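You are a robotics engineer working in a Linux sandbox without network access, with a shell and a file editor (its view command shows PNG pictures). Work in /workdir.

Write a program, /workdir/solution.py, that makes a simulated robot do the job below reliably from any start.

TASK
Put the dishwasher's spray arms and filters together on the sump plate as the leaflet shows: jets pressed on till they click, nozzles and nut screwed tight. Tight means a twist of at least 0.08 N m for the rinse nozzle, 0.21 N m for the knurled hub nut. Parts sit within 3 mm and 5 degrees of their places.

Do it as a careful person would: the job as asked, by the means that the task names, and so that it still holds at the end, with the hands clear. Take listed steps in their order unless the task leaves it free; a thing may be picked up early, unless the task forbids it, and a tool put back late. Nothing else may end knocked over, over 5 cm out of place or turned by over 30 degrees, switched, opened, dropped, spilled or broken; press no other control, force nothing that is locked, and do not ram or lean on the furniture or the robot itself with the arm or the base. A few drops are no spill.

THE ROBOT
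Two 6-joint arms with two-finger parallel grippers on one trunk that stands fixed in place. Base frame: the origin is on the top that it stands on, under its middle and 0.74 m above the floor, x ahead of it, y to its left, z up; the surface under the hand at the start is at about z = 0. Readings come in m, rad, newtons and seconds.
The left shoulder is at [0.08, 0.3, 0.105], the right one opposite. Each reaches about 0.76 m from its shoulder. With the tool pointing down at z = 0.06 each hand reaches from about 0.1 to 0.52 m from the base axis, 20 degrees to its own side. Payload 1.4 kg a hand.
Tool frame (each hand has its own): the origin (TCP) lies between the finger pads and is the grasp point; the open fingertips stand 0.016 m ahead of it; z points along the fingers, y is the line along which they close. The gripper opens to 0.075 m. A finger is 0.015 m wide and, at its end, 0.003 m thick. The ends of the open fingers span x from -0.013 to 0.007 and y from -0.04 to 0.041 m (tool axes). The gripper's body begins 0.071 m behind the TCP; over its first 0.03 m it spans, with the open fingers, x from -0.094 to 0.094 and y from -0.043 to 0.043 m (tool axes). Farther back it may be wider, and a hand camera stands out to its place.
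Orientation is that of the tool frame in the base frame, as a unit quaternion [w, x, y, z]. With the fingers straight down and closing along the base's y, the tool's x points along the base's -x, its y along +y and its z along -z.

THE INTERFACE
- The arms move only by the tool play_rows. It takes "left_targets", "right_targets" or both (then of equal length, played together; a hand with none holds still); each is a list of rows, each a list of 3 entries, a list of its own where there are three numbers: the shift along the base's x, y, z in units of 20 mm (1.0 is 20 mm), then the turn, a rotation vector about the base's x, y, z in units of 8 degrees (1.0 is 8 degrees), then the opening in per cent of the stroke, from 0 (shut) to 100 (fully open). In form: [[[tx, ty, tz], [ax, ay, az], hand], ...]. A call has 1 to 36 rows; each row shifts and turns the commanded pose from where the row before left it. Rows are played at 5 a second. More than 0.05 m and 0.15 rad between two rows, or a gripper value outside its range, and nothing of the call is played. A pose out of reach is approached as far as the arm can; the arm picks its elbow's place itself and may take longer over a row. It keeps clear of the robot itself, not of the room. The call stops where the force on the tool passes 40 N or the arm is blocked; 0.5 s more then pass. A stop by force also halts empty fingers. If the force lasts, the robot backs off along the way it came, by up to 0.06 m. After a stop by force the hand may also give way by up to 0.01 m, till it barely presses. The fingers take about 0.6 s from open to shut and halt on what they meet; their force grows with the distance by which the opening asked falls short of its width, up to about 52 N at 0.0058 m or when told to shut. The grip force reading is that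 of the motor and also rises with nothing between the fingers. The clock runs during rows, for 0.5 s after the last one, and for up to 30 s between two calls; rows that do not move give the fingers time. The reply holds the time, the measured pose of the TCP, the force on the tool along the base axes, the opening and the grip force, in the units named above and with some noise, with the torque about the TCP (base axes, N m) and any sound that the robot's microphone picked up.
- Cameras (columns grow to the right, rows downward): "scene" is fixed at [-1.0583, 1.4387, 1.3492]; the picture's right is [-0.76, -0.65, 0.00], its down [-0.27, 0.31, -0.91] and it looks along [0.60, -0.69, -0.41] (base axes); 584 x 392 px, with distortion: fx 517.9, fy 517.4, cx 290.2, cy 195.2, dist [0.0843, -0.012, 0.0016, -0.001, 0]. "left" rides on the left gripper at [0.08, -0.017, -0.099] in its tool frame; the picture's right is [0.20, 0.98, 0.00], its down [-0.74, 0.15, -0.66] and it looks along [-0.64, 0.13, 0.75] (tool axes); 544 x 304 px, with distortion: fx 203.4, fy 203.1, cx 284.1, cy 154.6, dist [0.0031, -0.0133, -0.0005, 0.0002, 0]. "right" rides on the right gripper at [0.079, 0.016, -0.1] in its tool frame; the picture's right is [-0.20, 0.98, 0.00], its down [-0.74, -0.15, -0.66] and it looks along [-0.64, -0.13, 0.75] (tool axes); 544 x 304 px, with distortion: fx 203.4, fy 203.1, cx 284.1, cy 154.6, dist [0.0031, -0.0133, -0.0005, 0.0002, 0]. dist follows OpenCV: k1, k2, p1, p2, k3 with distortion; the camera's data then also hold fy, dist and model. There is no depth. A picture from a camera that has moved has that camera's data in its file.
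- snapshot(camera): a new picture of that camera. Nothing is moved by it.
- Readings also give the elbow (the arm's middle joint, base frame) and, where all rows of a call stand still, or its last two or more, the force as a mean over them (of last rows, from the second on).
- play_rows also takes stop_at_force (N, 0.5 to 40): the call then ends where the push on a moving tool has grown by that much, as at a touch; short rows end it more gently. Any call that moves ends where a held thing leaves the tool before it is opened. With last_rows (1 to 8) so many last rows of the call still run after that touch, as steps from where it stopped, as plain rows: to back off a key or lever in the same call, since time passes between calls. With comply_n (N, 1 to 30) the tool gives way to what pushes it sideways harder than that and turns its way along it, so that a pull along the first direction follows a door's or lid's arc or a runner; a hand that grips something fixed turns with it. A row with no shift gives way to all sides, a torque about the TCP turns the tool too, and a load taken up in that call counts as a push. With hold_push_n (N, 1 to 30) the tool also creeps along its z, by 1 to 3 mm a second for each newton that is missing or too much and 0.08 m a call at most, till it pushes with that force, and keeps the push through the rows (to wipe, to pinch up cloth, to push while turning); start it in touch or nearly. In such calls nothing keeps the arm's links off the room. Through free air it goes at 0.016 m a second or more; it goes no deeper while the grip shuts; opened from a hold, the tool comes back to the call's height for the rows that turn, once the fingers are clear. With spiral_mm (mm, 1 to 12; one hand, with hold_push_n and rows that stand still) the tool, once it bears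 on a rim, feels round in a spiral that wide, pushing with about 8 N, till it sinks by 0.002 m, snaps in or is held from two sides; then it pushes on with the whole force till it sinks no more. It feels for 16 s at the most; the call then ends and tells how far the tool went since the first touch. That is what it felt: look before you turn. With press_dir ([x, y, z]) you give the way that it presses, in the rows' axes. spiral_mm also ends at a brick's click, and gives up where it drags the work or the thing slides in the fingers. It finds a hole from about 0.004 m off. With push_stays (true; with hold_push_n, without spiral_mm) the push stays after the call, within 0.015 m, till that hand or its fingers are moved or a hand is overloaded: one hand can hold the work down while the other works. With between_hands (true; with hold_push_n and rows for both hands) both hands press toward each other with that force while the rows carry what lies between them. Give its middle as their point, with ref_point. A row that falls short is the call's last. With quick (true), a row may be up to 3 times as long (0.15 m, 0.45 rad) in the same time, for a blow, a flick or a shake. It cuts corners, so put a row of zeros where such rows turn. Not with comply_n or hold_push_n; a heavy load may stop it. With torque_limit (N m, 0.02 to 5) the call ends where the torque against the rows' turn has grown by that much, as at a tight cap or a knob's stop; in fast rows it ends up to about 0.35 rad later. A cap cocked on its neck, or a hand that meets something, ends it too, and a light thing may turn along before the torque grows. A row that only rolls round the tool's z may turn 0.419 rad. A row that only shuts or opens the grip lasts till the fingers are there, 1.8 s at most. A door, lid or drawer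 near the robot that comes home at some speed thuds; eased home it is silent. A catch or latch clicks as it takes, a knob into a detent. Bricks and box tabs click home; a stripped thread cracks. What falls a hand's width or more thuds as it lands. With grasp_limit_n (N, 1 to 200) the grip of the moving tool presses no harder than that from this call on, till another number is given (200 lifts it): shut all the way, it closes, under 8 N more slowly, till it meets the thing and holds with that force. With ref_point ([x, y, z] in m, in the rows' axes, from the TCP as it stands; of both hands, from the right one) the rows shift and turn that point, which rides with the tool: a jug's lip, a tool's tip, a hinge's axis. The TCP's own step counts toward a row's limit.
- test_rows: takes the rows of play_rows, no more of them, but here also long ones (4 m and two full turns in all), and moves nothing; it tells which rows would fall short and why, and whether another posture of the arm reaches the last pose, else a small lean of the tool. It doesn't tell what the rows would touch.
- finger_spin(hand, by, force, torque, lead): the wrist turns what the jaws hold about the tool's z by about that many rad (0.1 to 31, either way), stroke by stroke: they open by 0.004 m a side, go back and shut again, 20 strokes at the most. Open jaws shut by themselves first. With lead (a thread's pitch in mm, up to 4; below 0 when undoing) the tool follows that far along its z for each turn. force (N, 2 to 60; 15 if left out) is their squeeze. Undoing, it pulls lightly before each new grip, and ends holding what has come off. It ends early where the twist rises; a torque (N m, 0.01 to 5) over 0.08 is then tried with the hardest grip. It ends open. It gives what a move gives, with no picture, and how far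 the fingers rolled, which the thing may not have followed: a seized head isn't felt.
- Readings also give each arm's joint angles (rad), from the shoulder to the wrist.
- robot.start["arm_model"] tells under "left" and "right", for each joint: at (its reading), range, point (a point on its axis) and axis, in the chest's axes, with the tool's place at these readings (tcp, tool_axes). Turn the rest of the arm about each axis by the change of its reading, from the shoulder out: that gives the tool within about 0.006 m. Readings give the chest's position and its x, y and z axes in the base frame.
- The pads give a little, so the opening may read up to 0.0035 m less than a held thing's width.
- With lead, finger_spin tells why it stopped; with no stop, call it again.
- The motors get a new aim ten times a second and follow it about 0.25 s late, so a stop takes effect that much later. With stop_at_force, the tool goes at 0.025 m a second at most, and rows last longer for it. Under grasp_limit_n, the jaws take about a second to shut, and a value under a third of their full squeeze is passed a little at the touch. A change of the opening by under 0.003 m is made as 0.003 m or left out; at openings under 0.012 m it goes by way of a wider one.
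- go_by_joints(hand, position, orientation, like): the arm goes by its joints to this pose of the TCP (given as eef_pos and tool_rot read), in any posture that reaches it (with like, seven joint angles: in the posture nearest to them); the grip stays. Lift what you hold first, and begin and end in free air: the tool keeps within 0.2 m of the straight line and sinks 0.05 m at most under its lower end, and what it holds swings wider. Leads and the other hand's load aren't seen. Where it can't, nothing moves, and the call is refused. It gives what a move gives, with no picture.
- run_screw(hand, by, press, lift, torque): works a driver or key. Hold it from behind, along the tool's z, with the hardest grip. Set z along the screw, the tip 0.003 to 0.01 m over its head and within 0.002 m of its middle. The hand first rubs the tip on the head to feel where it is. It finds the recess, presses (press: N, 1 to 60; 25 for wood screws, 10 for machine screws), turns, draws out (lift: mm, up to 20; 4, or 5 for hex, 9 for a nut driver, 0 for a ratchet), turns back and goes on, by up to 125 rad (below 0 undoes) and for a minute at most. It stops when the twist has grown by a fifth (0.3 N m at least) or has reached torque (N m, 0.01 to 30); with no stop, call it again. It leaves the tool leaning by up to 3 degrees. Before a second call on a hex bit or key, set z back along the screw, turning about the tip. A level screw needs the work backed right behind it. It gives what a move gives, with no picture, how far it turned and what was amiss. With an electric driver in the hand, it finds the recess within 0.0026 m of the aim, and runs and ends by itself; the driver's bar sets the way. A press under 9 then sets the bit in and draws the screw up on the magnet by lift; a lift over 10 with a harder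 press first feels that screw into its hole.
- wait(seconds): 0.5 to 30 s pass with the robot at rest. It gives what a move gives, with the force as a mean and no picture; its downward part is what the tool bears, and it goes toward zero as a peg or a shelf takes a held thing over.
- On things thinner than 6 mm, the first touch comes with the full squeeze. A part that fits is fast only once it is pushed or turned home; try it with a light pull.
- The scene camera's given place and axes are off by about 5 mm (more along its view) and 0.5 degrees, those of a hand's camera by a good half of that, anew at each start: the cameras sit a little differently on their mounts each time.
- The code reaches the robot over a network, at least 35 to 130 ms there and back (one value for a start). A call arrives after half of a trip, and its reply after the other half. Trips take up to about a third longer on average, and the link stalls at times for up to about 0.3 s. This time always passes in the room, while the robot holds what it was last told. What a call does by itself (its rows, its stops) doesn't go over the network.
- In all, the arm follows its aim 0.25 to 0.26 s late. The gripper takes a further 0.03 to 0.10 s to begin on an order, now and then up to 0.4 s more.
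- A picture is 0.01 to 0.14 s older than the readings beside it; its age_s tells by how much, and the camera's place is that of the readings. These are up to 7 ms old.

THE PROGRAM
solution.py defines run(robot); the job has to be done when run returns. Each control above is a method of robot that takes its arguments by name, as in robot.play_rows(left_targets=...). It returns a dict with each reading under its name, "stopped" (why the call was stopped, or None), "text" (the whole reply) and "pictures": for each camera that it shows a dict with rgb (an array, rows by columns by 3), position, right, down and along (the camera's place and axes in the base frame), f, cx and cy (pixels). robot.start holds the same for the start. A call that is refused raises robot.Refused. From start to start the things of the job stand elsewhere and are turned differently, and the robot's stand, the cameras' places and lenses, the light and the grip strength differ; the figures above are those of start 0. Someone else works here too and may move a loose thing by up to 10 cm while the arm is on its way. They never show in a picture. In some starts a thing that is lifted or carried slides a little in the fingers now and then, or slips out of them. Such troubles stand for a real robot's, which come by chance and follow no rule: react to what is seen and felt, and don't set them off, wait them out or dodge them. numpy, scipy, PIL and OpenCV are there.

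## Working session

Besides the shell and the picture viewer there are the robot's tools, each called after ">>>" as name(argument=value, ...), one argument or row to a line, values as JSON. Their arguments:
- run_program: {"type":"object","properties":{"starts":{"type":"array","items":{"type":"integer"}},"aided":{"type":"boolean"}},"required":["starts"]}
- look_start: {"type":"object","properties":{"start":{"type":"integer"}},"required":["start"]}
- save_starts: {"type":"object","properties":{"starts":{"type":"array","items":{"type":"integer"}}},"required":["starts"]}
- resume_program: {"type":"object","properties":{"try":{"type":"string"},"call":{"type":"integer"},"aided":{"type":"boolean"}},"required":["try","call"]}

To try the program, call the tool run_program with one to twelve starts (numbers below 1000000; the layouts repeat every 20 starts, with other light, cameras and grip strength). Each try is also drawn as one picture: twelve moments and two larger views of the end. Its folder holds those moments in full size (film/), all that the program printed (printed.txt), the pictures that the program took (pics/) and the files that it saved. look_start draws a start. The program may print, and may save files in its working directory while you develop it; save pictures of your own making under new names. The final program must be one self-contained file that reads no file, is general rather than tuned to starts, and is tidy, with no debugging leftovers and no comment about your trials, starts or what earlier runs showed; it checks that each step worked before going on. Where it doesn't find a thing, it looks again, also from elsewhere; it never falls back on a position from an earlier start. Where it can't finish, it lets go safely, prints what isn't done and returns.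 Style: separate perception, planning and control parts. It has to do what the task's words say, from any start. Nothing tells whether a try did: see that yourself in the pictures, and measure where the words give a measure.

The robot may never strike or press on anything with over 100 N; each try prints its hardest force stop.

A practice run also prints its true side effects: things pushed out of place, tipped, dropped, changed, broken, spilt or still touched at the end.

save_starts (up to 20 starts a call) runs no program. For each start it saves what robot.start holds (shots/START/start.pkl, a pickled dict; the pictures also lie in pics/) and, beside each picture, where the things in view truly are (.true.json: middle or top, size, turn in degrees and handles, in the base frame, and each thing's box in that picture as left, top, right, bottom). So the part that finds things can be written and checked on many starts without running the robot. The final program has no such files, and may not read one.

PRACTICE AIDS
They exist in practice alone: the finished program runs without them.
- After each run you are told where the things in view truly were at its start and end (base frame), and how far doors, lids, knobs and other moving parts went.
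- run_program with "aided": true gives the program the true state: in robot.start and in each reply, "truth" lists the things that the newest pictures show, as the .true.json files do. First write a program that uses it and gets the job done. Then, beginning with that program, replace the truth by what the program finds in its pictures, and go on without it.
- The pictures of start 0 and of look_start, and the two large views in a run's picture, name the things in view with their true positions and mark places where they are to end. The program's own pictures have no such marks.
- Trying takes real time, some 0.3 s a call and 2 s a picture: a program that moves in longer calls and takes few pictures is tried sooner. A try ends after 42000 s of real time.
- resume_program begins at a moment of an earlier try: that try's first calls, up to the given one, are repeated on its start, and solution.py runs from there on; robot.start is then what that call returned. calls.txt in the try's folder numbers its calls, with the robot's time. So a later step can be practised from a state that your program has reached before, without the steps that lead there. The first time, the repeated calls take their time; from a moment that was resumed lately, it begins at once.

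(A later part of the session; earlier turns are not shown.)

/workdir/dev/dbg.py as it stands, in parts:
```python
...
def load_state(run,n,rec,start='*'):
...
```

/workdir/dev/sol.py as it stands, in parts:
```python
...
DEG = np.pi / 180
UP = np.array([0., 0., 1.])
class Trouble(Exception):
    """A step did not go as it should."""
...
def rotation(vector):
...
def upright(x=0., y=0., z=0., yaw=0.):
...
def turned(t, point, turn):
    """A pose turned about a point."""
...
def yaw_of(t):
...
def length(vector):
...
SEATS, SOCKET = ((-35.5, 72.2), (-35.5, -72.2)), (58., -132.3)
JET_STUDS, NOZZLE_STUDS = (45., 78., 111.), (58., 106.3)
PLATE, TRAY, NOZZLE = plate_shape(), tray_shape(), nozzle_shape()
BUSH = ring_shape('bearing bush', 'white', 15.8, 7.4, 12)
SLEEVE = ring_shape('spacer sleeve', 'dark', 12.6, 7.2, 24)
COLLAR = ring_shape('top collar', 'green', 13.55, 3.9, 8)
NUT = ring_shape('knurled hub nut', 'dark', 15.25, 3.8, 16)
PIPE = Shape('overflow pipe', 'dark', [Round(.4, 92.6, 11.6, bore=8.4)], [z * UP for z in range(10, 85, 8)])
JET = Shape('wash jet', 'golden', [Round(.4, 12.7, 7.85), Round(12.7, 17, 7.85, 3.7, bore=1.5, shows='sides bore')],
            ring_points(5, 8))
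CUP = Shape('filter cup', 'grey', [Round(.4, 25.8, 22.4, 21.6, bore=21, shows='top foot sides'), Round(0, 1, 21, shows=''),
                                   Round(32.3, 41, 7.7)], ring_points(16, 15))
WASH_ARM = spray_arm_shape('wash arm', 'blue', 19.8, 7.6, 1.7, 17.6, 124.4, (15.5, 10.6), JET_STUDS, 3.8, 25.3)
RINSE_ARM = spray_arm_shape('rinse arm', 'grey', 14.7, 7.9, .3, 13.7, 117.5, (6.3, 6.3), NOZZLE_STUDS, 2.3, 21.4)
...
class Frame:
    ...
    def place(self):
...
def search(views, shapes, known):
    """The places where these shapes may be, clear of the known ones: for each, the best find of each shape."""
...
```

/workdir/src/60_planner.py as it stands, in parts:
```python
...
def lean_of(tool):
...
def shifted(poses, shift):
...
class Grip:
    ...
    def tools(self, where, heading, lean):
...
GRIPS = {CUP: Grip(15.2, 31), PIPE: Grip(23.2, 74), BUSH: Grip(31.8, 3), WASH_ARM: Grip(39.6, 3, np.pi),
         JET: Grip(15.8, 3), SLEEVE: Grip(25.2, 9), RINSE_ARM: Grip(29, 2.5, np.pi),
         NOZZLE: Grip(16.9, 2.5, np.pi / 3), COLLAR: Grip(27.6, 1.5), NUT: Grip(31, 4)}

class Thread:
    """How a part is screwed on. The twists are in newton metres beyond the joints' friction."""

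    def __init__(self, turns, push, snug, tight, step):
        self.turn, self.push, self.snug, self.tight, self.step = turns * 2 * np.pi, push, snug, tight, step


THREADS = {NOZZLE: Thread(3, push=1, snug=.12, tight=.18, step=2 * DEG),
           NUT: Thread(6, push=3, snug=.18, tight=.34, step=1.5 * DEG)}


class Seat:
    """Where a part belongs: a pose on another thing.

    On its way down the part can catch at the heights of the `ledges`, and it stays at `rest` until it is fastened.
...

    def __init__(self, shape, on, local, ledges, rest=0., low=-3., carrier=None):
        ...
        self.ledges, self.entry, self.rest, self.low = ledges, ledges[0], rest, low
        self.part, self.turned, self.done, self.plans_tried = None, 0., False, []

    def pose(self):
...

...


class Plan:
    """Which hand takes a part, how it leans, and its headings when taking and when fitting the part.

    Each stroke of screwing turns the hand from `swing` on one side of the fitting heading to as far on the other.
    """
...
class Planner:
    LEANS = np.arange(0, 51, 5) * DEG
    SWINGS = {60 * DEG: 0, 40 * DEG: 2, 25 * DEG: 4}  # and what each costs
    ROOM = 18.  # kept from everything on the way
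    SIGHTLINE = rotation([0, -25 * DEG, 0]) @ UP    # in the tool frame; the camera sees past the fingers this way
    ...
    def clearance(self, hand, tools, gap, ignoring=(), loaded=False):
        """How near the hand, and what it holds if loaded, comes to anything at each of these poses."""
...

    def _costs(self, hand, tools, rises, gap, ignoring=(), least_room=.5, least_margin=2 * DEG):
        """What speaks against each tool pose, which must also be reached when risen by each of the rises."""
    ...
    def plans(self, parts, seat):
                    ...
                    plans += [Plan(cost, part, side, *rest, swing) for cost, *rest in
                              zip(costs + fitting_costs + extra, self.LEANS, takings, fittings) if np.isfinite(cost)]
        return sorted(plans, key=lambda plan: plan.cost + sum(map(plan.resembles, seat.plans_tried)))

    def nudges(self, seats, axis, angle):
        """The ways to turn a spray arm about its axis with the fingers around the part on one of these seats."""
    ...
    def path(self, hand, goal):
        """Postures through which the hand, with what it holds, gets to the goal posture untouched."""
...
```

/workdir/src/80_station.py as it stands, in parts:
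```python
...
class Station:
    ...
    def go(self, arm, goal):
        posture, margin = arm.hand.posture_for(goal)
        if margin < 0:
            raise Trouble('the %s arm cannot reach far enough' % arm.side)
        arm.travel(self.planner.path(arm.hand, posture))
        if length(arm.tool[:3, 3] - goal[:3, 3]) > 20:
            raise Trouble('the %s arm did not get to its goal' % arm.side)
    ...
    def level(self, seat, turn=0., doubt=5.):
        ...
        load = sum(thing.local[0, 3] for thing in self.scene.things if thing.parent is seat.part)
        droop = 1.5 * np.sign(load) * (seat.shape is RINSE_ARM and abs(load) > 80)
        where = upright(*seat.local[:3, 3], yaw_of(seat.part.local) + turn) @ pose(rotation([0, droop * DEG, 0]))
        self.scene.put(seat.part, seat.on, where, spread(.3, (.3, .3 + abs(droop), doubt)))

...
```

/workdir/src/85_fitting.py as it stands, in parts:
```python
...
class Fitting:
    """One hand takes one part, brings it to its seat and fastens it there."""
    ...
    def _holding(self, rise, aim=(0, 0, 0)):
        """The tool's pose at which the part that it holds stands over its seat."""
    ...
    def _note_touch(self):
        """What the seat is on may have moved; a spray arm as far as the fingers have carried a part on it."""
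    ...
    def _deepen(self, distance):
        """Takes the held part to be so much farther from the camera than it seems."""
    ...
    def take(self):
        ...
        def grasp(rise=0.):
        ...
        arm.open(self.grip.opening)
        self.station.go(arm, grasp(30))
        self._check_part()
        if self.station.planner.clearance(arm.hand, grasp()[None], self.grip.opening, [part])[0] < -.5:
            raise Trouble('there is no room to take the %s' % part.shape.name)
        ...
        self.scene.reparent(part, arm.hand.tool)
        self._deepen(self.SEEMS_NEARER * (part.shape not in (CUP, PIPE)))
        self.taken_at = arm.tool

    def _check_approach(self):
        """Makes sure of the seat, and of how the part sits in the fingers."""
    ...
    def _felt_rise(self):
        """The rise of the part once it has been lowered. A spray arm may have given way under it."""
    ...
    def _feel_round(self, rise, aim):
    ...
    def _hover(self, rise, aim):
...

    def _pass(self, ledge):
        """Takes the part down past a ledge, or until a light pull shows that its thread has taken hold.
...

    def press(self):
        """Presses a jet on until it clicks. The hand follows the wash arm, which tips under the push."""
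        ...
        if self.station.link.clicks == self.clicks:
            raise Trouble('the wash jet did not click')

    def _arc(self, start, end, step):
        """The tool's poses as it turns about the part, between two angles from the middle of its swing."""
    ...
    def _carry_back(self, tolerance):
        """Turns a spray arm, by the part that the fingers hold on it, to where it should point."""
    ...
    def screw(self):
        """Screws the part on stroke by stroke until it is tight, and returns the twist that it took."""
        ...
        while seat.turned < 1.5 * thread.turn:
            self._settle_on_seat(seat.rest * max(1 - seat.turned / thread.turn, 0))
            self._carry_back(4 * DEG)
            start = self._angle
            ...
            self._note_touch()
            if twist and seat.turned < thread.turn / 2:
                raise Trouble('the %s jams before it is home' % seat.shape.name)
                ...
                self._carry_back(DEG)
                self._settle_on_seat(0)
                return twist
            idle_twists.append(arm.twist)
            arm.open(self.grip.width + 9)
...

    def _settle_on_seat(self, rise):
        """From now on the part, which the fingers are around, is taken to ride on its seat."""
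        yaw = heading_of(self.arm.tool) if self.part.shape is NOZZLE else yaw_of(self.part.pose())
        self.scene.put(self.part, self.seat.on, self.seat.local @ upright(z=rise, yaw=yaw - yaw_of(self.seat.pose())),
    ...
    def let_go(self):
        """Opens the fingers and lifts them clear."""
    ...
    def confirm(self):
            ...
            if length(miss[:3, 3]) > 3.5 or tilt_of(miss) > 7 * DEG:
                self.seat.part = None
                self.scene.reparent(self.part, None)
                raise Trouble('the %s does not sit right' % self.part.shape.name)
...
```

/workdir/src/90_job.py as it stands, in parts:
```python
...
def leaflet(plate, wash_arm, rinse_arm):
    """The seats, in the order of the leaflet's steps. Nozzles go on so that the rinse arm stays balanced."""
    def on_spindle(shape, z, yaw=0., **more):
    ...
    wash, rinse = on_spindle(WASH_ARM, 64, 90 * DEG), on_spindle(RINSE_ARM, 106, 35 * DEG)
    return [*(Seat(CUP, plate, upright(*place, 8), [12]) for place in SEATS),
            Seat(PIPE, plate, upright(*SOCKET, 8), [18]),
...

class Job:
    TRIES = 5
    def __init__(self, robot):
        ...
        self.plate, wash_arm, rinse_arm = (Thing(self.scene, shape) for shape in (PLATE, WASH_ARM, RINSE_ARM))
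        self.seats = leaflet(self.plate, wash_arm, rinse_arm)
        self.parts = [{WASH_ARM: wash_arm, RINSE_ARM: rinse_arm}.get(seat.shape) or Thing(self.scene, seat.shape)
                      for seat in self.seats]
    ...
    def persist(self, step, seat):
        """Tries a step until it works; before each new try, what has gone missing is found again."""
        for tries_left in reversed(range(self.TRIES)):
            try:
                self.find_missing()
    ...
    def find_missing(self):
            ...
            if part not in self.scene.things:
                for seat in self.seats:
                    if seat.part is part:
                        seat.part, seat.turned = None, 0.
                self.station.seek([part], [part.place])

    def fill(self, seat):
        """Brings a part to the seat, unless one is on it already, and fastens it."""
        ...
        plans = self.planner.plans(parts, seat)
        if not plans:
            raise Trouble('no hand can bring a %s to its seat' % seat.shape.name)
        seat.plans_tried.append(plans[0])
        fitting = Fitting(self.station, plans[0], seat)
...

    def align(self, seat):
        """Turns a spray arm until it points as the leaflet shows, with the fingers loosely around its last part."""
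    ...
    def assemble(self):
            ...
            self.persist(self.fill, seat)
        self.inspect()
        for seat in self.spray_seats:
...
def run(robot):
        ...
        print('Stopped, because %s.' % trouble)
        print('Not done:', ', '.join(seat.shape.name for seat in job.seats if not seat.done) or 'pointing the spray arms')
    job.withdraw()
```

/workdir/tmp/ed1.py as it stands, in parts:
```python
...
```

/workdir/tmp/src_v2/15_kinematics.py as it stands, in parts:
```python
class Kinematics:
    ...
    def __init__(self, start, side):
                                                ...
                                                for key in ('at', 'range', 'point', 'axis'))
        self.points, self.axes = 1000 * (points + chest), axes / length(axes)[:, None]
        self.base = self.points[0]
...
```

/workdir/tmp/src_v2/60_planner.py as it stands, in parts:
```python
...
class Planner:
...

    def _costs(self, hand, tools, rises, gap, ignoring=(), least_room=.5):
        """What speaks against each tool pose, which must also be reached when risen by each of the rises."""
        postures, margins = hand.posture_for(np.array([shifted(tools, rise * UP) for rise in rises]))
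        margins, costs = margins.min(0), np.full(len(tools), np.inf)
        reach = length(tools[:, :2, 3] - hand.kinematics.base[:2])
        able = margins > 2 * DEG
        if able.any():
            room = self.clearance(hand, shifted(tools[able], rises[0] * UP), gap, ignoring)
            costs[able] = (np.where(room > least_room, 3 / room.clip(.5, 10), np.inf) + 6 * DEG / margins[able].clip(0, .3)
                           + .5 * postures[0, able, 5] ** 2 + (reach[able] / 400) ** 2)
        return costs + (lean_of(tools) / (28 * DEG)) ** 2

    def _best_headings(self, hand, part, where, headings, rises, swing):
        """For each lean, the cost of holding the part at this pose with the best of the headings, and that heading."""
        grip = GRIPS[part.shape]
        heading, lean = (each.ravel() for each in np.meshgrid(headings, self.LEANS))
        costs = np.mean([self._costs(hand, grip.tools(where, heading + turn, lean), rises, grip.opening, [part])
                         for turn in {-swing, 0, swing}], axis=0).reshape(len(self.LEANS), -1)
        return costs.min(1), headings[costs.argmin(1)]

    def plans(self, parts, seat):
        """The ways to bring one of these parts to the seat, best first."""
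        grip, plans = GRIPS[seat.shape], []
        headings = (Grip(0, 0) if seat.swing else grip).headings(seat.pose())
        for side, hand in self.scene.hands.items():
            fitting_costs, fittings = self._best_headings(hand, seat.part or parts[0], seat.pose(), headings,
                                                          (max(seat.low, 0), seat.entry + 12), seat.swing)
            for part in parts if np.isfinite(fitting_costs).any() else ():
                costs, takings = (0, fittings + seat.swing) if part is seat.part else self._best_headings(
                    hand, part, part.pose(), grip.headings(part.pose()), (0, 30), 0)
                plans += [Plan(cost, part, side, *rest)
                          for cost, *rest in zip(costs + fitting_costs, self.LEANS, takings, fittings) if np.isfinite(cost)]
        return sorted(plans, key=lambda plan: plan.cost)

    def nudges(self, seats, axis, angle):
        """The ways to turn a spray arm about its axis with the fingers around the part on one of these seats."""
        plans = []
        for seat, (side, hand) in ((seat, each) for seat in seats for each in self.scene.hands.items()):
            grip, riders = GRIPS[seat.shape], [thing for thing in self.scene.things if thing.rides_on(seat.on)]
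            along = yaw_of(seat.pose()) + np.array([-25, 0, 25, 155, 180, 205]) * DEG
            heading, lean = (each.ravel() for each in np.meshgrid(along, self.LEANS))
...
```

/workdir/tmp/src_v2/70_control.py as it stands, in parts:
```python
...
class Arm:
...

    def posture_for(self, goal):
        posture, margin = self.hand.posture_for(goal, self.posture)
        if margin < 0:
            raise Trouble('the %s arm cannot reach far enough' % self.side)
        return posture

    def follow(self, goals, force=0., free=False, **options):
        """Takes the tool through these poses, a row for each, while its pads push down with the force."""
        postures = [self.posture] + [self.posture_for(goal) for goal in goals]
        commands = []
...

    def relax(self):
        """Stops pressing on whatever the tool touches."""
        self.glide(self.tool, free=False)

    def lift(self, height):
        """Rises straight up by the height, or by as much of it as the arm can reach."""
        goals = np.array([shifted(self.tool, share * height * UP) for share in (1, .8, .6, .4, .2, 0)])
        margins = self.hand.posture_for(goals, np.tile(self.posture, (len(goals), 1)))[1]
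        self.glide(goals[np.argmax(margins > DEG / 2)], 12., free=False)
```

View /workdir/tmp/g.png

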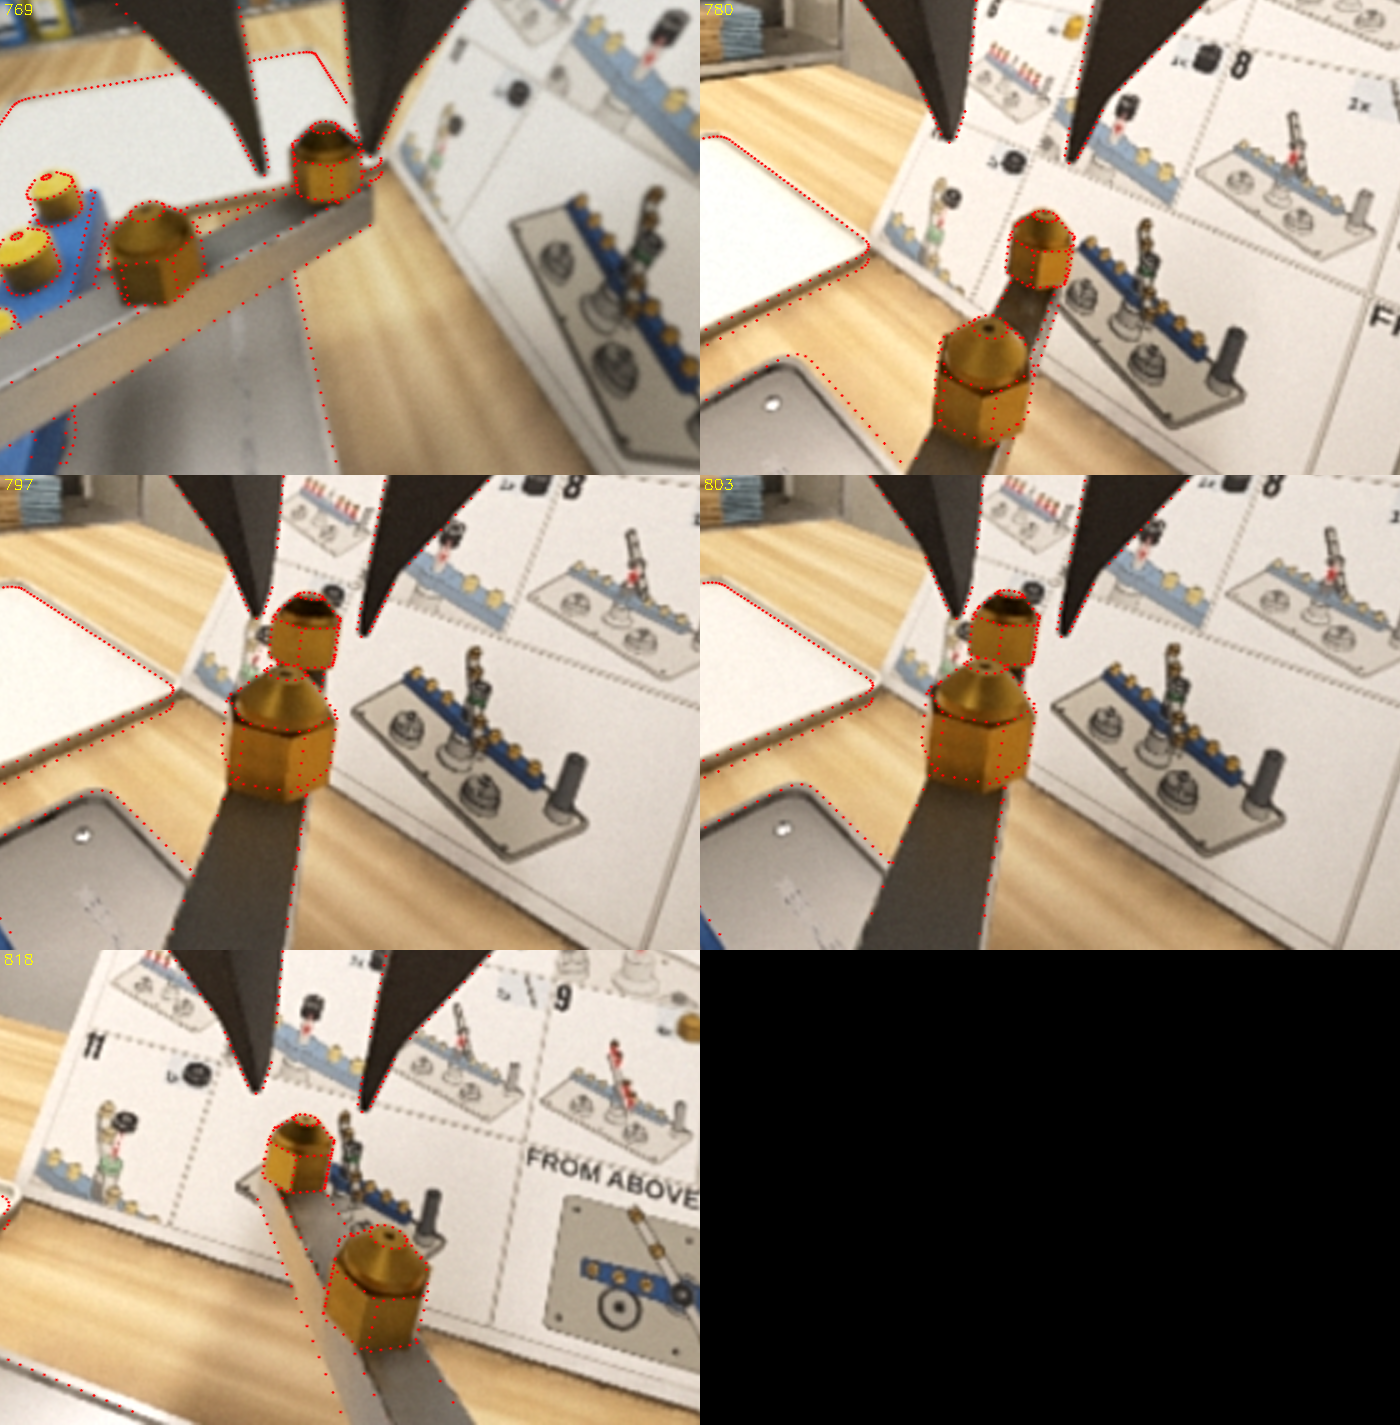

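```bash
cd /workdir && cat > tmp/e.py <<'E'
from ed1 import *
sub('15_kinematics.py','''        self.points, self.axes = 1000''','''        self.limits[2, 0] = 32 * DEG    # with a straighter elbow the arm follows its rows badly
        self.points, self.axes = 1000''')
P='60_planner.py'
between(P,'class Thread:','class Seat:','''class Thread:
    """How a part is screwed on. The twists are in newton metres beyond the joints' friction."""

    START = 40 * DEG    # the turn with which it takes hold

    def __init__(self, turns, push, snug, tight, step):
        self.turn, self.push, self.snug, self.tight, self.step = turns * 2 * np.pi, push, snug, tight, step


THREADS = {NOZZLE: Thread(3, push=1, snug=.12, tight=.18, step=2 * DEG),
           NUT: Thread(6, push=3, snug=.18, tight=.34, step=1.5 * DEG)}


''')
sub(P,'''        self.part, self.turned, self.done, self.plans_tried = None, 0., False, []
''','''        self.clear()

    def clear(self):
        self.part, self.fastened, self.turned, self.jammed_at = None, False, 0., np.inf
''')
sub(P,'''    Each stroke of screwing turns the hand from `swing` on one side of the fitting heading to as far on the other.''',
'''    To screw, the hand turns from `swing` on one side of the fitting heading to as far on the other.''')
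sub(P,'''    SWINGS = {60 * DEG: 0, 40 * DEG: 2, 25 * DEG: 4}  # and what each costs
''','''    STEP = 10 * DEG
''')
between(P,'    def _costs(','    def nudges','''    def _costs(self, hand, tools, rises, gap, ignoring=(), least_room=.5):
        """What speaks against each tool pose, which must also be reached when risen by each of the rises."""
        postures, margins = hand.posture_for(np.array([shifted(tools, rise * UP) for rise in rises]))
        margins, costs = margins.min(0), np.full(len(tools), np.inf)
        reach = length(tools[:, :2, 3] - hand.kinematics.base[:2])
        able = margins > 3 * DEG
        if able.any():
            room = self.clearance(hand, shifted(tools[able], rises[0] * UP), gap, ignoring)
            costs[able] = (np.where(room > least_room, 3 / room.clip(.5, 10), np.inf) + 15 * DEG / margins[able].clip(0, .35)
                           + .5 * postures[0, able, 5] ** 2 + (reach[able] / 400) ** 2)
        return costs + (lean_of(tools) / (28 * DEG)) ** 2

    def _best_headings(self, hand, part, where, rises, swing=0.):
        """For each lean, the cost of holding the part at this pose with the best heading, and that heading."""
        grip, steps = GRIPS[part.shape], round(swing / self.STEP)
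        headings = np.arange(0, 2 * np.pi - 1e-6, self.STEP) if swing else grip.headings(where)
        heading, lean = (each.ravel() for each in np.meshgrid(headings, self.LEANS))
        costs = self._costs(hand, grip.tools(where, heading, lean), rises, grip.opening, [part], 3. if swing else .5)
        costs = np.mean([np.roll(costs.reshape(len(self.LEANS), -1), k, 1) for k in range(-steps, steps + 1)], axis=0)
        return costs.min(1), headings[costs.argmin(1)]

    def _plans(self, part, side, costs, takings, fittings, swing=0.):
        return [Plan(cost, part, side, *rest, swing) for cost, *rest in zip(costs, self.LEANS, takings, fittings)
                if np.isfinite(cost)]

    def bringings(self, parts, seat):
        """The ways to bring one of these parts to the seat."""
        swing, plans = Thread.START / 2 * (seat.shape in THREADS), []
        for side, hand in self.scene.hands.items():
            fitting_costs, fittings = self._best_headings(hand, parts[0], seat.pose(),
                                                          (max(seat.low, 0), seat.entry + 12), swing)
            for part in parts:
                costs, takings = self._best_headings(hand, part, part.pose(), (1.5, 30))
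                plans += self._plans(part, side, costs + fitting_costs, takings, fittings, swing)
        return plans

    def fastenings(self, seat):
        """The ways to press or screw the part on this seat. Every stroke begins with the fingers on two flats."""
        swings, plans = {60 * DEG: 0, 30 * DEG: 3} if seat.shape in THREADS else {0: 0}, []
        for (side, hand), (swing, extra) in product(self.scene.hands.items(), swings.items()):
            costs, fittings = self._best_headings(hand, seat.part, seat.pose(), (seat.low, 25), swing)
            takings = fittings + swing - (fittings + swing - yaw_of(seat.part.pose())) % (GRIPS[seat.shape].period or 1e-9)
            plans += self._plans(seat.part, side, costs + extra, takings, fittings, swing)
        return plans

''')
sub(P,'''                      if np.isfinite(cost)]
        return sorted(plans, key=lambda plan: plan.cost)
''','''                      if np.isfinite(cost)]
        return plans
''')
C='70_control.py'
between(C,'    def posture_for(self, goal):','    def follow(','''    def posture_for(self, goal):
        posture, margin = self.hand.posture_for(goal, self.posture)
        if margin < -4 * DEG:
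            raise Trouble('the %s arm cannot reach far enough' % self.side)
        return posture.clip(*(self.kinematics.limits + np.array([.6, -.6]) * DEG).T)

''')
between(C,'    def relax(self):',None,'''    def relax(self):
        """Stops pressing on whatever the tool touches."""
        self.play([self.posture] * 2, free=False)

    def lift(self, height):
        """Rises straight up by the height, or by as much of it as the arm can reach."""
        goals = np.array([shifted(self.tool, share * height * UP) for share in (1, .8, .6, .4, .2)])
        margins = self.hand.posture_for(goals, np.tile(self.posture, (len(goals), 1)))[1]
        for goal in goals[margins > -2 * DEG][:1]:
            self.glide(goal, 12., free=False)
''')
sub('80_station.py','''        if margin < 0:
            raise Trouble('the %s arm cannot reach far enough' % arm.side)
        arm.travel(self.planner.path(arm.hand, posture))''','''        if margin < -4 * DEG:
            raise Trouble('the %s arm cannot reach far enough' % arm.side)
        arm.travel(self.planner.path(arm.hand, arm.posture_for(goal, posture)))''')
sub(C,'''    def posture_for(self, goal):
        posture, margin = self.hand.posture_for(goal, self.posture)''','''    def posture_for(self, goal, near):
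        """The readings for a goal, or for nearly that pose if it lies just beyond a joint's limit."""
        posture, margin = self.hand.posture_for(goal, near)''')
sub(C,'[self.posture_for(goal) for goal in goals]','[self.posture_for(goal, self.posture) for goal in goals]')
between('80_station.py','        posture, margin = arm.hand.posture_for(goal)','        if length(arm.tool','''        arm.travel(self.planner.path(arm.hand, arm.posture_for(goal, None)))
''')
sub('80_station.py','''        droop = 1.5 * np.sign(load)''','''        droop = 3 * np.sign(load)''')
sub('80_station.py','(.3, .3 + abs(droop), doubt)','(.3, .3 + .7 * abs(droop), doubt)')
F='85_fitting.py'
sub(F,'''self.station.go(arm, grasp(30))''','''self.station.go(arm, grasp(25 if part is self.seat.part else 30))''')
sub(F,'''grasp()[None], self.grip.opening, [part])[0] < -.5:''','''grasp(1.5)[None], self.grip.opening, [part])[0] < -.5:''')
sub(F,'''        self._deepen(self.SEEMS_NEARER * (part.shape not in (CUP, PIPE)))
        self.taken_at = arm.tool
''','''        self._deepen(self.SEEMS_NEARER * (part.shape not in (CUP, PIPE)))
        self.taken_at = arm.tool
''')
between(F,'    def _pass(self, ledge):','    def press(self):','''    def _start_thread(self):
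        """Gives the part a short turn, so that its thread takes hold."""
        turns = np.linspace(0, -Thread.START, 7)[1:]
        self.arm.follow([turned(self._holding(self.seat.low), self.part.place, turn * UP) for turn in turns])
        self.seat.turned = Thread.START

    def _holds_against_pull(self):
        self.arm.relax()
        start = self.arm.tool
        self.arm.glide(shifted(start, 7 * UP), 3., free=False)
        holds = (self.arm.tool - start)[2, 3] < 3.5
        if holds:
            self.arm.glide(start, 3., free=False)
        return holds

    def _pass(self, ledge):
        """Takes the part down past a ledge. Where it catches, that tells how far from the camera it truly is.

        The nut goes too short a way onto the spindle for that to show, so it is tried with a turn and a pull.
        """
        arm, seat = self.arm, self.seat
        below = max(ledge - 9, seat.low)
        for aim in self.AIMS:
            aim = rotation((self.plan.fitting + self.plan.swing - yaw_of(seat.pose())) * UP) @ [*aim, 0]
            self._hover(ledge + 3.5, aim)
            arm.glide(self._holding(below, aim), 3., free=False)
            caught_at = self._felt_rise()
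            if caught_at > (ledge + below) / 2 or seat.shape is NUT:
                self._feel_round(below, aim)
            if seat.shape is NUT:
                self._start_thread()
                if self._holds_against_pull():
                    return
            elif caught_at < (ledge + below) / 2 or self._felt_rise() < (ledge + below) / 2:
                return
            arm.glide(self._holding(ledge + 6, aim), 3., free=False)
            self._note_touch()
            self._check_approach()
            self._deepen(np.clip(caught_at - ledge, -3, 3))
        raise Trouble('the %s does not go onto its seat' % seat.shape.name)

    def insert(self):
        arm, seat = self.arm, self.seat
        arm.lift(28)
        self.station.go(arm, self._holding(seat.entry + 12))
        self._check_approach()
        for ledge in seat.ledges:
            self._pass(ledge)
        if seat.shape is NOZZLE:
            self._start_thread()
        elif seat.ledges[-1] - 9 > seat.low:
            arm.glide(self._holding(seat.low), 3., free=False)
            if self.rise > max(seat.low, 0) + 6:
                raise Trouble('the %s jams on its way down' % seat.shape.name)
        seat.part, seat.fastened = self.part, not seat.rest

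''')
sub(F,'''            raise Trouble('the wash jet did not click')
''','''            raise Trouble('the wash jet did not click')
        self.seat.fastened = True
''')
sub(F,'''            self._settle_on_seat(seat.rest * max(1 - seat.turned / thread.turn, 0))
            self._carry_back(4''','''            self._settle_on_seat()
            self._carry_back(4''')
between(F,'            if twist and seat.turned < thread.turn / 2:','            idle_twists.append','''            if twist and seat.turned < .85 * thread.turn and abs(seat.turned - seat.jammed_at) > 20 * DEG:
                seat.jammed_at = seat.turned
                raise Trouble('the %s jams before it is home' % seat.shape.name)
            if twist:
                seat.fastened = True
                self._carry_back(DEG)
                self._settle_on_seat()
                return twist
''')
between(F,'    def _settle_on_seat(self, rise):','        yaw = heading_of','''    def _settle_on_seat(self):
        """From now on the part, which the fingers are around, is taken to ride on its seat."""
        share = self.seat.turned / THREADS[self.part.shape].turn if self.part.shape in THREADS else 0
        rise = self.seat.rest * max(1 - share, 0) * (not self.seat.fastened)
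''')
sub(F,'self._settle_on_seat(0)','self._settle_on_seat()')
sub(F,'''                self.seat.part = None
                self.scene.reparent''','''                self.seat.clear()
                self.scene.reparent''')
J='90_job.py'
sub(J,'''"""The seats, in the order of the leaflet's steps. Nozzles go on so that the rinse arm stays balanced."""''','''"""The seats, in groups that are filled and then fastened, in the order of the leaflet's steps.

    Outer jets and nozzles come first, while the hand has room to lean; nozzles come in pairs that balance their arm.
    """''')
between(J,'    return [*(Seat(CUP','class Job','''    return [[Seat(CUP, plate, upright(*place, 8), [12]) for place in SEATS],
            [Seat(PIPE, plate, upright(*SOCKET, 8), [18])],
            [on_spindle(BUSH, 52, low=8)],
            [wash],
            *([Seat(JET, wash_arm, upright(side * x, 0, 17.6), [7.7], rest=1, low=1.5, carrier=wash)]
              for side in (1, -1) for x in JET_STUDS[::-1]),
            [on_spindle(SLEEVE, 82)],
            [rinse],
            *([Seat(NOZZLE, rinse_arm, upright(side * x, 0, 13.7), [7.7], rest=2, low=1.5, carrier=rinse)
               for side in (1, -1)] for x in NOZZLE_STUDS[::-1]),
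            [on_spindle(COLLAR, 121)],
            [on_spindle(NUT, 129, rest=8, low=3)]]


''')
sub(J,'''        self.seats = leaflet(self.plate, wash_arm, rinse_arm)
''','''        self.groups = leaflet(self.plate, wash_arm, rinse_arm)
        self.seats, self.plans_tried = sum(self.groups, []), []
''')
sub(J,'''        for tries_left in reversed(range(self.TRIES)):
            try:''','''        self.plans_tried = []
        for tries_left in reversed(range(self.TRIES)):
            try:''')
sub(J,'''                        seat.part, seat.turned = None, 0.
''','''                        seat.clear()
''')
between(J,'    def fill(self, seat):','    def align','''    def choose(self, plans, purpose):
        """The best of the plans; those like one that has failed count for less."""
        if not plans:
            raise Trouble('no hand can ' + purpose)
        self.plans_tried.append(min(plans, key=lambda plan: plan.cost + sum(map(plan.resembles, self.plans_tried))))
        return self.plans_tried[-1]

    def fill(self, seat):
        """Brings a part to the seat, unless one is on it already."""
        if seat.part:
            return
        seated = [other.part for other in self.seats]
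        parts = [part for part in self.parts if part.shape is seat.shape and part not in seated]
        plan = self.choose(self.planner.bringings(parts, seat), 'bring a %s to its seat' % seat.shape.name)
        fitting = Fitting(self.station, plan, seat)
        try:
            fitting.take()
            fitting.insert()
        except Trouble:
            fitting.put_back()
            raise
        finally:
            fitting.let_go()
        fitting.confirm()

    def fasten(self, seat):
        """Presses or screws the part on, with the hand that does it best."""
        self.fill(seat)
        if seat.fastened:
            return
        plan = self.choose(self.planner.fastenings(seat), 'fasten a %s' % seat.shape.name)
        fitting = Fitting(self.station, plan, seat)
        try:
            fitting.take()
            if seat.shape is JET:
                fitting.press()
            else:
                print('The %s is tight at %.2f N m.' % (seat.shape.name, fitting.screw()))
        finally:
            fitting.let_go()
        fitting.confirm()

''')
sub(J,'''            if not plans:
                break
            self.nudge(seat, plans[0])''','''            if not plans:
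                break
            self.nudge(seat, min(plans, key=lambda plan: plan.cost))''')
between(J,'        for seat in self.seats:\n            if seat.shape in (SLEEVE','        self.inspect()','''        for group in self.groups:
            if group[0].shape in (SLEEVE, COLLAR):
                self.persist(self.align, self.spray_seats[group[0].shape is COLLAR])
            for step, seat in product((self.fill, self.fasten), group):
                self.persist(step, seat)
''')
sub(J,'if not seat.done)','if not seat.fastened)')
E
cd tmp && python3 e.py && cd .. && python3 build.py && cat > tmp/p4.py <<'E'
"""plans for every seat, with the finished parts of a logged state removed as needed"""
import sys,glob,re; sys.path.insert(0,'/workdir/dev')
from dbg import *
def state(run,s,step,k=0):
    c=[int(l[1:].split()[0]) for l in open('/workdir/runs/%03d_start%d/trace.txt'%(run,s)) if 'STEP %d '%step in l][k]
    return load_state(run,c,None,s)
def best(P,hand,seat):
    if not P: return 'NONE'
    p=min(P,key=lambda p:p.cost); hand=hand[p.side]; g=GRIPS[seat.shape]
    T=g.tools(seat.pose(),p.fitting+np.array([-1,0,1])*p.swing,p.lean+np.zeros(3)); q,m=hand.posture_for(np.array([T,shifted(T,(seat.entry+12)*UP)]))
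    return '%s%.1f l%d s%d m%d'%(p.side[0],p.cost,round(p.lean/DEG),round(p.swing/DEG),m.min()/DEG)
if __name__=='__main__':
  for run,s in ((24,9),(24,10),(24,17),(24,18),(24,16),(22,8),(22,6),(22,4)):
    job=state(run,s,0); sc=job.scene; P=job.planner
    for h in sc.hands.values(): h.kinematics.limits[2,0]=32*DEG
    wash,rinse=[p for p in job.parts if p.shape in (WASH_ARM,RINSE_ARM)]; used=[]; out=[]
    for group in leaflet(job.plate,wash,rinse):
        for seat in group:
            parts=[p for p in job.parts if p.shape is seat.shape and p not in used]; B=P.bringings(parts,seat)
            out.append(seat.shape.name.split()[-1][:3]+' '+best(B,sc.hands,seat)); part=min(B,key=lambda p:p.cost).part if B else parts[0]
            used.append(part); part.parent,part.local,seat.part=seat.on,seat.local,part
        for seat in group:
            if seat.rest: out.append('>'+best(P.fastenings(seat),sc.hands,seat))
    print(s,job.plate.place[:2].round(),' | '.join(o for o in out if 'NONE' in o or float(re.search(r'[lr](\d+\.\d)',o)[1])>(6.5 if o[0]!='>' else 4.5)))
E
python3 tmp/p4.py
```

```text
9 [340. -11.] arm l7.1 l30 s0 m13 | jet l6.6 l25 s0 m15 | noz r7.3 l30 s20 m10 | >l6.9 l25 s30 m12 | >l4.6 l35 s60 m9
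10 [ 286. -157.] cup l8.0 l35 s0 m20 | bus l7.8 l35 s0 m24 | jet r7.3 l30 s0 m39 | jet r8.5 l35 s0 m39
17 [ 340. -116.] cup l7.4 l30 s0 m19 | bus l7.4 l30 s0 m13 | arm l8.2 l35 s0 m17 | jet r7.8 l30 s0 m43 | jet r8.1 l30 s0 m45 | jet l8.6 l35 s0 m16 | sle l7.4 l30 s0 m10
18 [335. -20.] jet l6.6 l25 s0 m15
16 [337. -24.] jet l7.2 l30 s0 m20 | noz r6.9 l30 s20 m18 | >l5.0 l40 s60 m12
8 [333.  44.] noz r8.8 l35 s20 m6 | noz r7.2 l30 s20 m17
6 [332.  17.] noz r8.0 l35 s20 m10 | noz r6.6 l25 s20 m10
4 [326. -12.] arm l6.6 l25 s0 m11 | noz r6.9 l30 s20 m17 | >l4.7 l35 s60 m6
```

```bash
cd /workdir && ls && wc -l src/* && cat dev/wrap.py && cat build.py && cat solution.py
```

```text
build.py
dev
pics
runs
shots
solution.py
src
start0
tmp
   100 src/10_geometry.py
    70 src/15_kinematics.py
   238 src/20_shapes.py
    98 src/30_picture.py
   330 src/40_scene.py
   175 src/50_finder.py
   243 src/60_planner.py
   179 src/70_control.py
   119 src/80_station.py
   330 src/85_fitting.py
   184 src/90_job.py
  2066 total
"""dev harness: runs sol.run with tracing"""
import sys; sys.path.insert(0,'/workdir/dev')
import dbg
from dbg import *
import sol, traceback, os
def upgrade(job):
    for seat,new in zip(job.seats,leaflet(job.plate,*[s.part or job.parts[job.seats.index(s)] for s in job.spray_seats])):
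        seat.plans_tried=[]
        for k in ('ledges','entry','rest','low'): setattr(seat,k,getattr(new,k))
def harness(robot,resume=None,body=None):
    rec=Rec(robot); out=open('trace.txt','w'); looks=[]; t0=time.process_time()
    call=lambda: rec.first+len(rec.log)-1
    def now():
        for n,k,r in rec.log[::-1]:
            if 't' in r: return r['t']
    def say(*a): print('[%d %.0fs]'%(call(),now()),*a,file=out,flush=True)
    dbg.say=say
    def truth(thing):
        for n,k,r in rec.log[:-3:-1]:
            T=[t for t in r.get('truth',[]) if t['name']==thing.shape.name]
            if T:
                t=min(T,key=lambda t:length(np.array(t['centre'][:2])*1e3-thing.place[:2]))
                return '(true %s z%s yaw %s tilt %s)'%(np.array(t['centre'][:2])*1e3,np.array(t['foot_top_z'])*1e3,t['yaw'],t['tilt'])
        return ''
    def patch(cls,name,after=None,before=None):
        f0=getattr(cls,name)
        def f(self,*a,**k):
            if before: before(self,*a,**k)
            try: r=f0(self,*a,**k)
            except Trouble as e:
                if not getattr(e,'said',0) and not isinstance(e,Snug): say('  TROUBLE in',name,':',e); e.said=1
                raise
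            if after: after(self,r,*a,**k)
            return r
        setattr(cls,name,f)
    def note(sc,r,pic,hand,*a,**k):
        if looks and looks[-1][0]==call(): looks.pop()
        looks.append((call(),hand.side,hand.camera.pose(),hand.tool.pose(),hand.gap,[(t.shape.name,t.pose(),t.fit,t.seen) for t in sc.things]))
    patch(Scene,'observe',note)
    st={}
    def rb(sc,pic,hand,thing,*a,**k): st['r']=(thing.pose(),thing.fit)
    def ra(sc,r,pic,hand,thing,*a,**k):
        note(sc,r,pic,hand)
        if thing.fit!=st['r'][1]: say('  reconsidered',thing.shape.name,'%.2f->%.2f'%(st['r'][1],thing.fit),untwist(inverse(st['r'][0])@thing.pose())*[1,1,1,57,57,57])
    patch(Scene,'reconsider',ra,rb)
    def heard(l,r,*a,**k):
        s=[x[:150] for x in sounds(l.reply) if x and 'torque grew' not in x]
        if s: say('  robot:',s)
    patch(Link,'play',heard)
    F=lambda f:'fit %.2f/%.2f on %.2f/%.2f'%(f.part.fit,f.part.seen,f.seat.on.fit,f.seat.on.seen)
    rel=lambda f:untwist(inverse(f.seat.pose())@f.part.pose())*[1,1,1,57,57,57]
    patch(Station,'find_base',lambda s,r,arm,thing,*a,**k:say('base',arm.side,thing.shape.name,thing.place,'%.2f'%thing.fit))
    patch(sol,'identify',lambda sc,r,views,things:say('identify',len(views),'views:',' '.join('%s(%d,%d)'%(t.shape.name.split()[-1][:3],*t.place[:2]) if t in sc.things else t.shape.name+' MISSING' for t in things)))
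    patch(Fitting,'__init__',lambda f,r,*a:say(' plan',f.plan.side,'cost %.1f lean %.0f take %.0f fit %.0f swing %.0f'%(f.plan.cost,f.plan.lean/DEG,wrap(f.plan.taking)/DEG,wrap(f.plan.fitting)/DEG,f.plan.swing/DEG),'from',f.part.place.round()))
    patch(Fitting,'_check_part',lambda f,r:st.setdefault('c',[]).append('%.2f/%.2f'%(f.part.fit,f.part.seen)))
    patch(Fitting,'_look_at_grip',lambda f,r:st.setdefault('c',[]).append('grip'))
    def sb(s,pic,arm,seat): st['sp']=(seat.part.fit,seat.part.seen,seat.misalignment)
    def sa(s,r,pic,arm,seat):
        note(s.scene,r,pic,arm.hand)
        if st['sp'][0]<.33 or st['sp'][1]<.1: say('  spray scan',r,'%.2f/%.2f %.1f -> %.2f/%.2f %.1f'%(*st['sp'][:2],st['sp'][2]/DEG,seat.part.fit,seat.part.seen,seat.misalignment/DEG),truth(seat.part))
    patch(Station,'shows_spray_arm',sa,sb)
    patch(Fitting,'take',lambda f,r:say(' took',st.pop('c',0),'gap %.1f'%f.arm.hand.gap,'fit %.2f'%f.part.fit,'in hand',transform(inverse(f.arm.tool),f.part.place)))
    patch(Fitting,'_hover',lambda f,r,rise,aim:say(' aim',np.array(aim)[:2],'at',rel(f)[:5],F(f),truth(f.part),truth(f.seat.on)))
    patch(Fitting,'_felt_rise',lambda f,r:say('  felt rise %.1f'%r,truth(f.part)))
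    patch(Fitting,'_feel_round',None,lambda f,rise,aim:say('  feel round at %.1f'%rise))
    patch(Fitting,'_deepen',None,lambda f,d:say('  lowered False, deepen %.1f'%d) if sys._getframe(2).f_code.co_name=='_pass' else 0)
    patch(Fitting,'press',lambda f,r:say(' pressed',st.get('F'),truth(f.part)))
    patch(Arm,'follow',lambda a,r,goals,force=0,*x,**k:st.update(F=max(force,st.get('F',0))))
    patch(Fitting,'_stroke',lambda f,r,*a:st.setdefault('s',[]).append('%d/%.2f/%s'%(f._angle/DEG,f.arm.twist,truth(f.seat.on).split('yaw ')[-1].split('.')[0] if f.seat.carrier else '')))
    patch(Fitting,'screw',lambda f,r:say(' tight %.2f'%r,'after %.0f'%(f.seat.turned/DEG),' '.join(st.pop('s',[])),truth(f.part)))
    patch(Fitting,'confirm',lambda f,r:say(' placed',rel(f),F(f),'support',untwist(f.seat.on.local)[3:]/DEG,truth(f.part),truth(f.seat.on) if f.seat.carrier else ''))
    for n in ('insert','put_back','let_go'): patch(Fitting,n)
    def step(job,seat):
        st.clear(); n=save_state(job,rec) if not os.path.exists('state_%d.pkl'%call()) else call()
        say('STEP',job.seats.index(seat),seat.shape.name,'cpu %.0f'%(time.process_time()-t0))
    patch(Job,'fill',None,step)
    patch(Job,'nudge',lambda j,r,seat,plan:say(' nudged to %.1f'%(seat.misalignment/DEG),'fit %.2f'%seat.part.fit,truth(seat.part)),lambda j,seat,plan:say(' nudge',seat.shape.name,'%.1f'%(seat.misalignment/DEG),plan.side,'lean %.0f'%(plan.lean/DEG)))
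    patch(Job,'inspect',lambda j,r:say('inspected',[round(s.misalignment/DEG,1) for s in j.spray_seats],' '.join('%.2f'%s.part.fit for s in j.seats)))
    class Stop(Exception): pass
    seek0=Station.seek
    def seek(*a,**k):
        try: return seek0(*a,**k)
        except Trouble as e: raise Stop(str(e))
    Station.seek=seek
    patch(Job,'align'); patch(Station,'go')
    try:
        if resume:
            job=load_state(*resume[:2],rec,*resume[2:]); job.station.link.robot=rec; open('first.txt','w').write(str(resume[1]))
            upgrade(job)
            if body: return body(job)
            def assemble(self):
                self.seats_all=self.seats
                Station.survey=lambda *a:None; f0=Job.persist
                Job.persist=lambda s,step,seat: None if seat.done and step==s.fill or (step==s.align and s.seats[11 if seat.shape is WASH_ARM else 17].done and not s.seats[-1].done) else f0(s,step,seat)
                a0(self)
            a0=Job.assemble; Job.assemble=assemble; sol.Job=lambda robot:job
        sol.run(rec)
    except Stop as e: say('STOP',e); print('dev stop:',e)
    except Exception: say('CRASH',traceback.format_exc()); raise
    finally:
        say('END cpu %.0f'%(time.process_time()-t0)); rec.save(); pickle.dump(looks,open('looks.pkl','wb'))
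import glob,sys
src=''.join(open(f).read() for f in sorted(glob.glob('/workdir/src/[0-9]*.py')))
open('/workdir/dev/sol.py','w').write(src)
if 'final' in sys.argv: open('/workdir/solution.py','w').write(src)
import sys; sys.path.insert(0,'/workdir/dev')
from wrap import harness
def run(robot): harness(robot)
```

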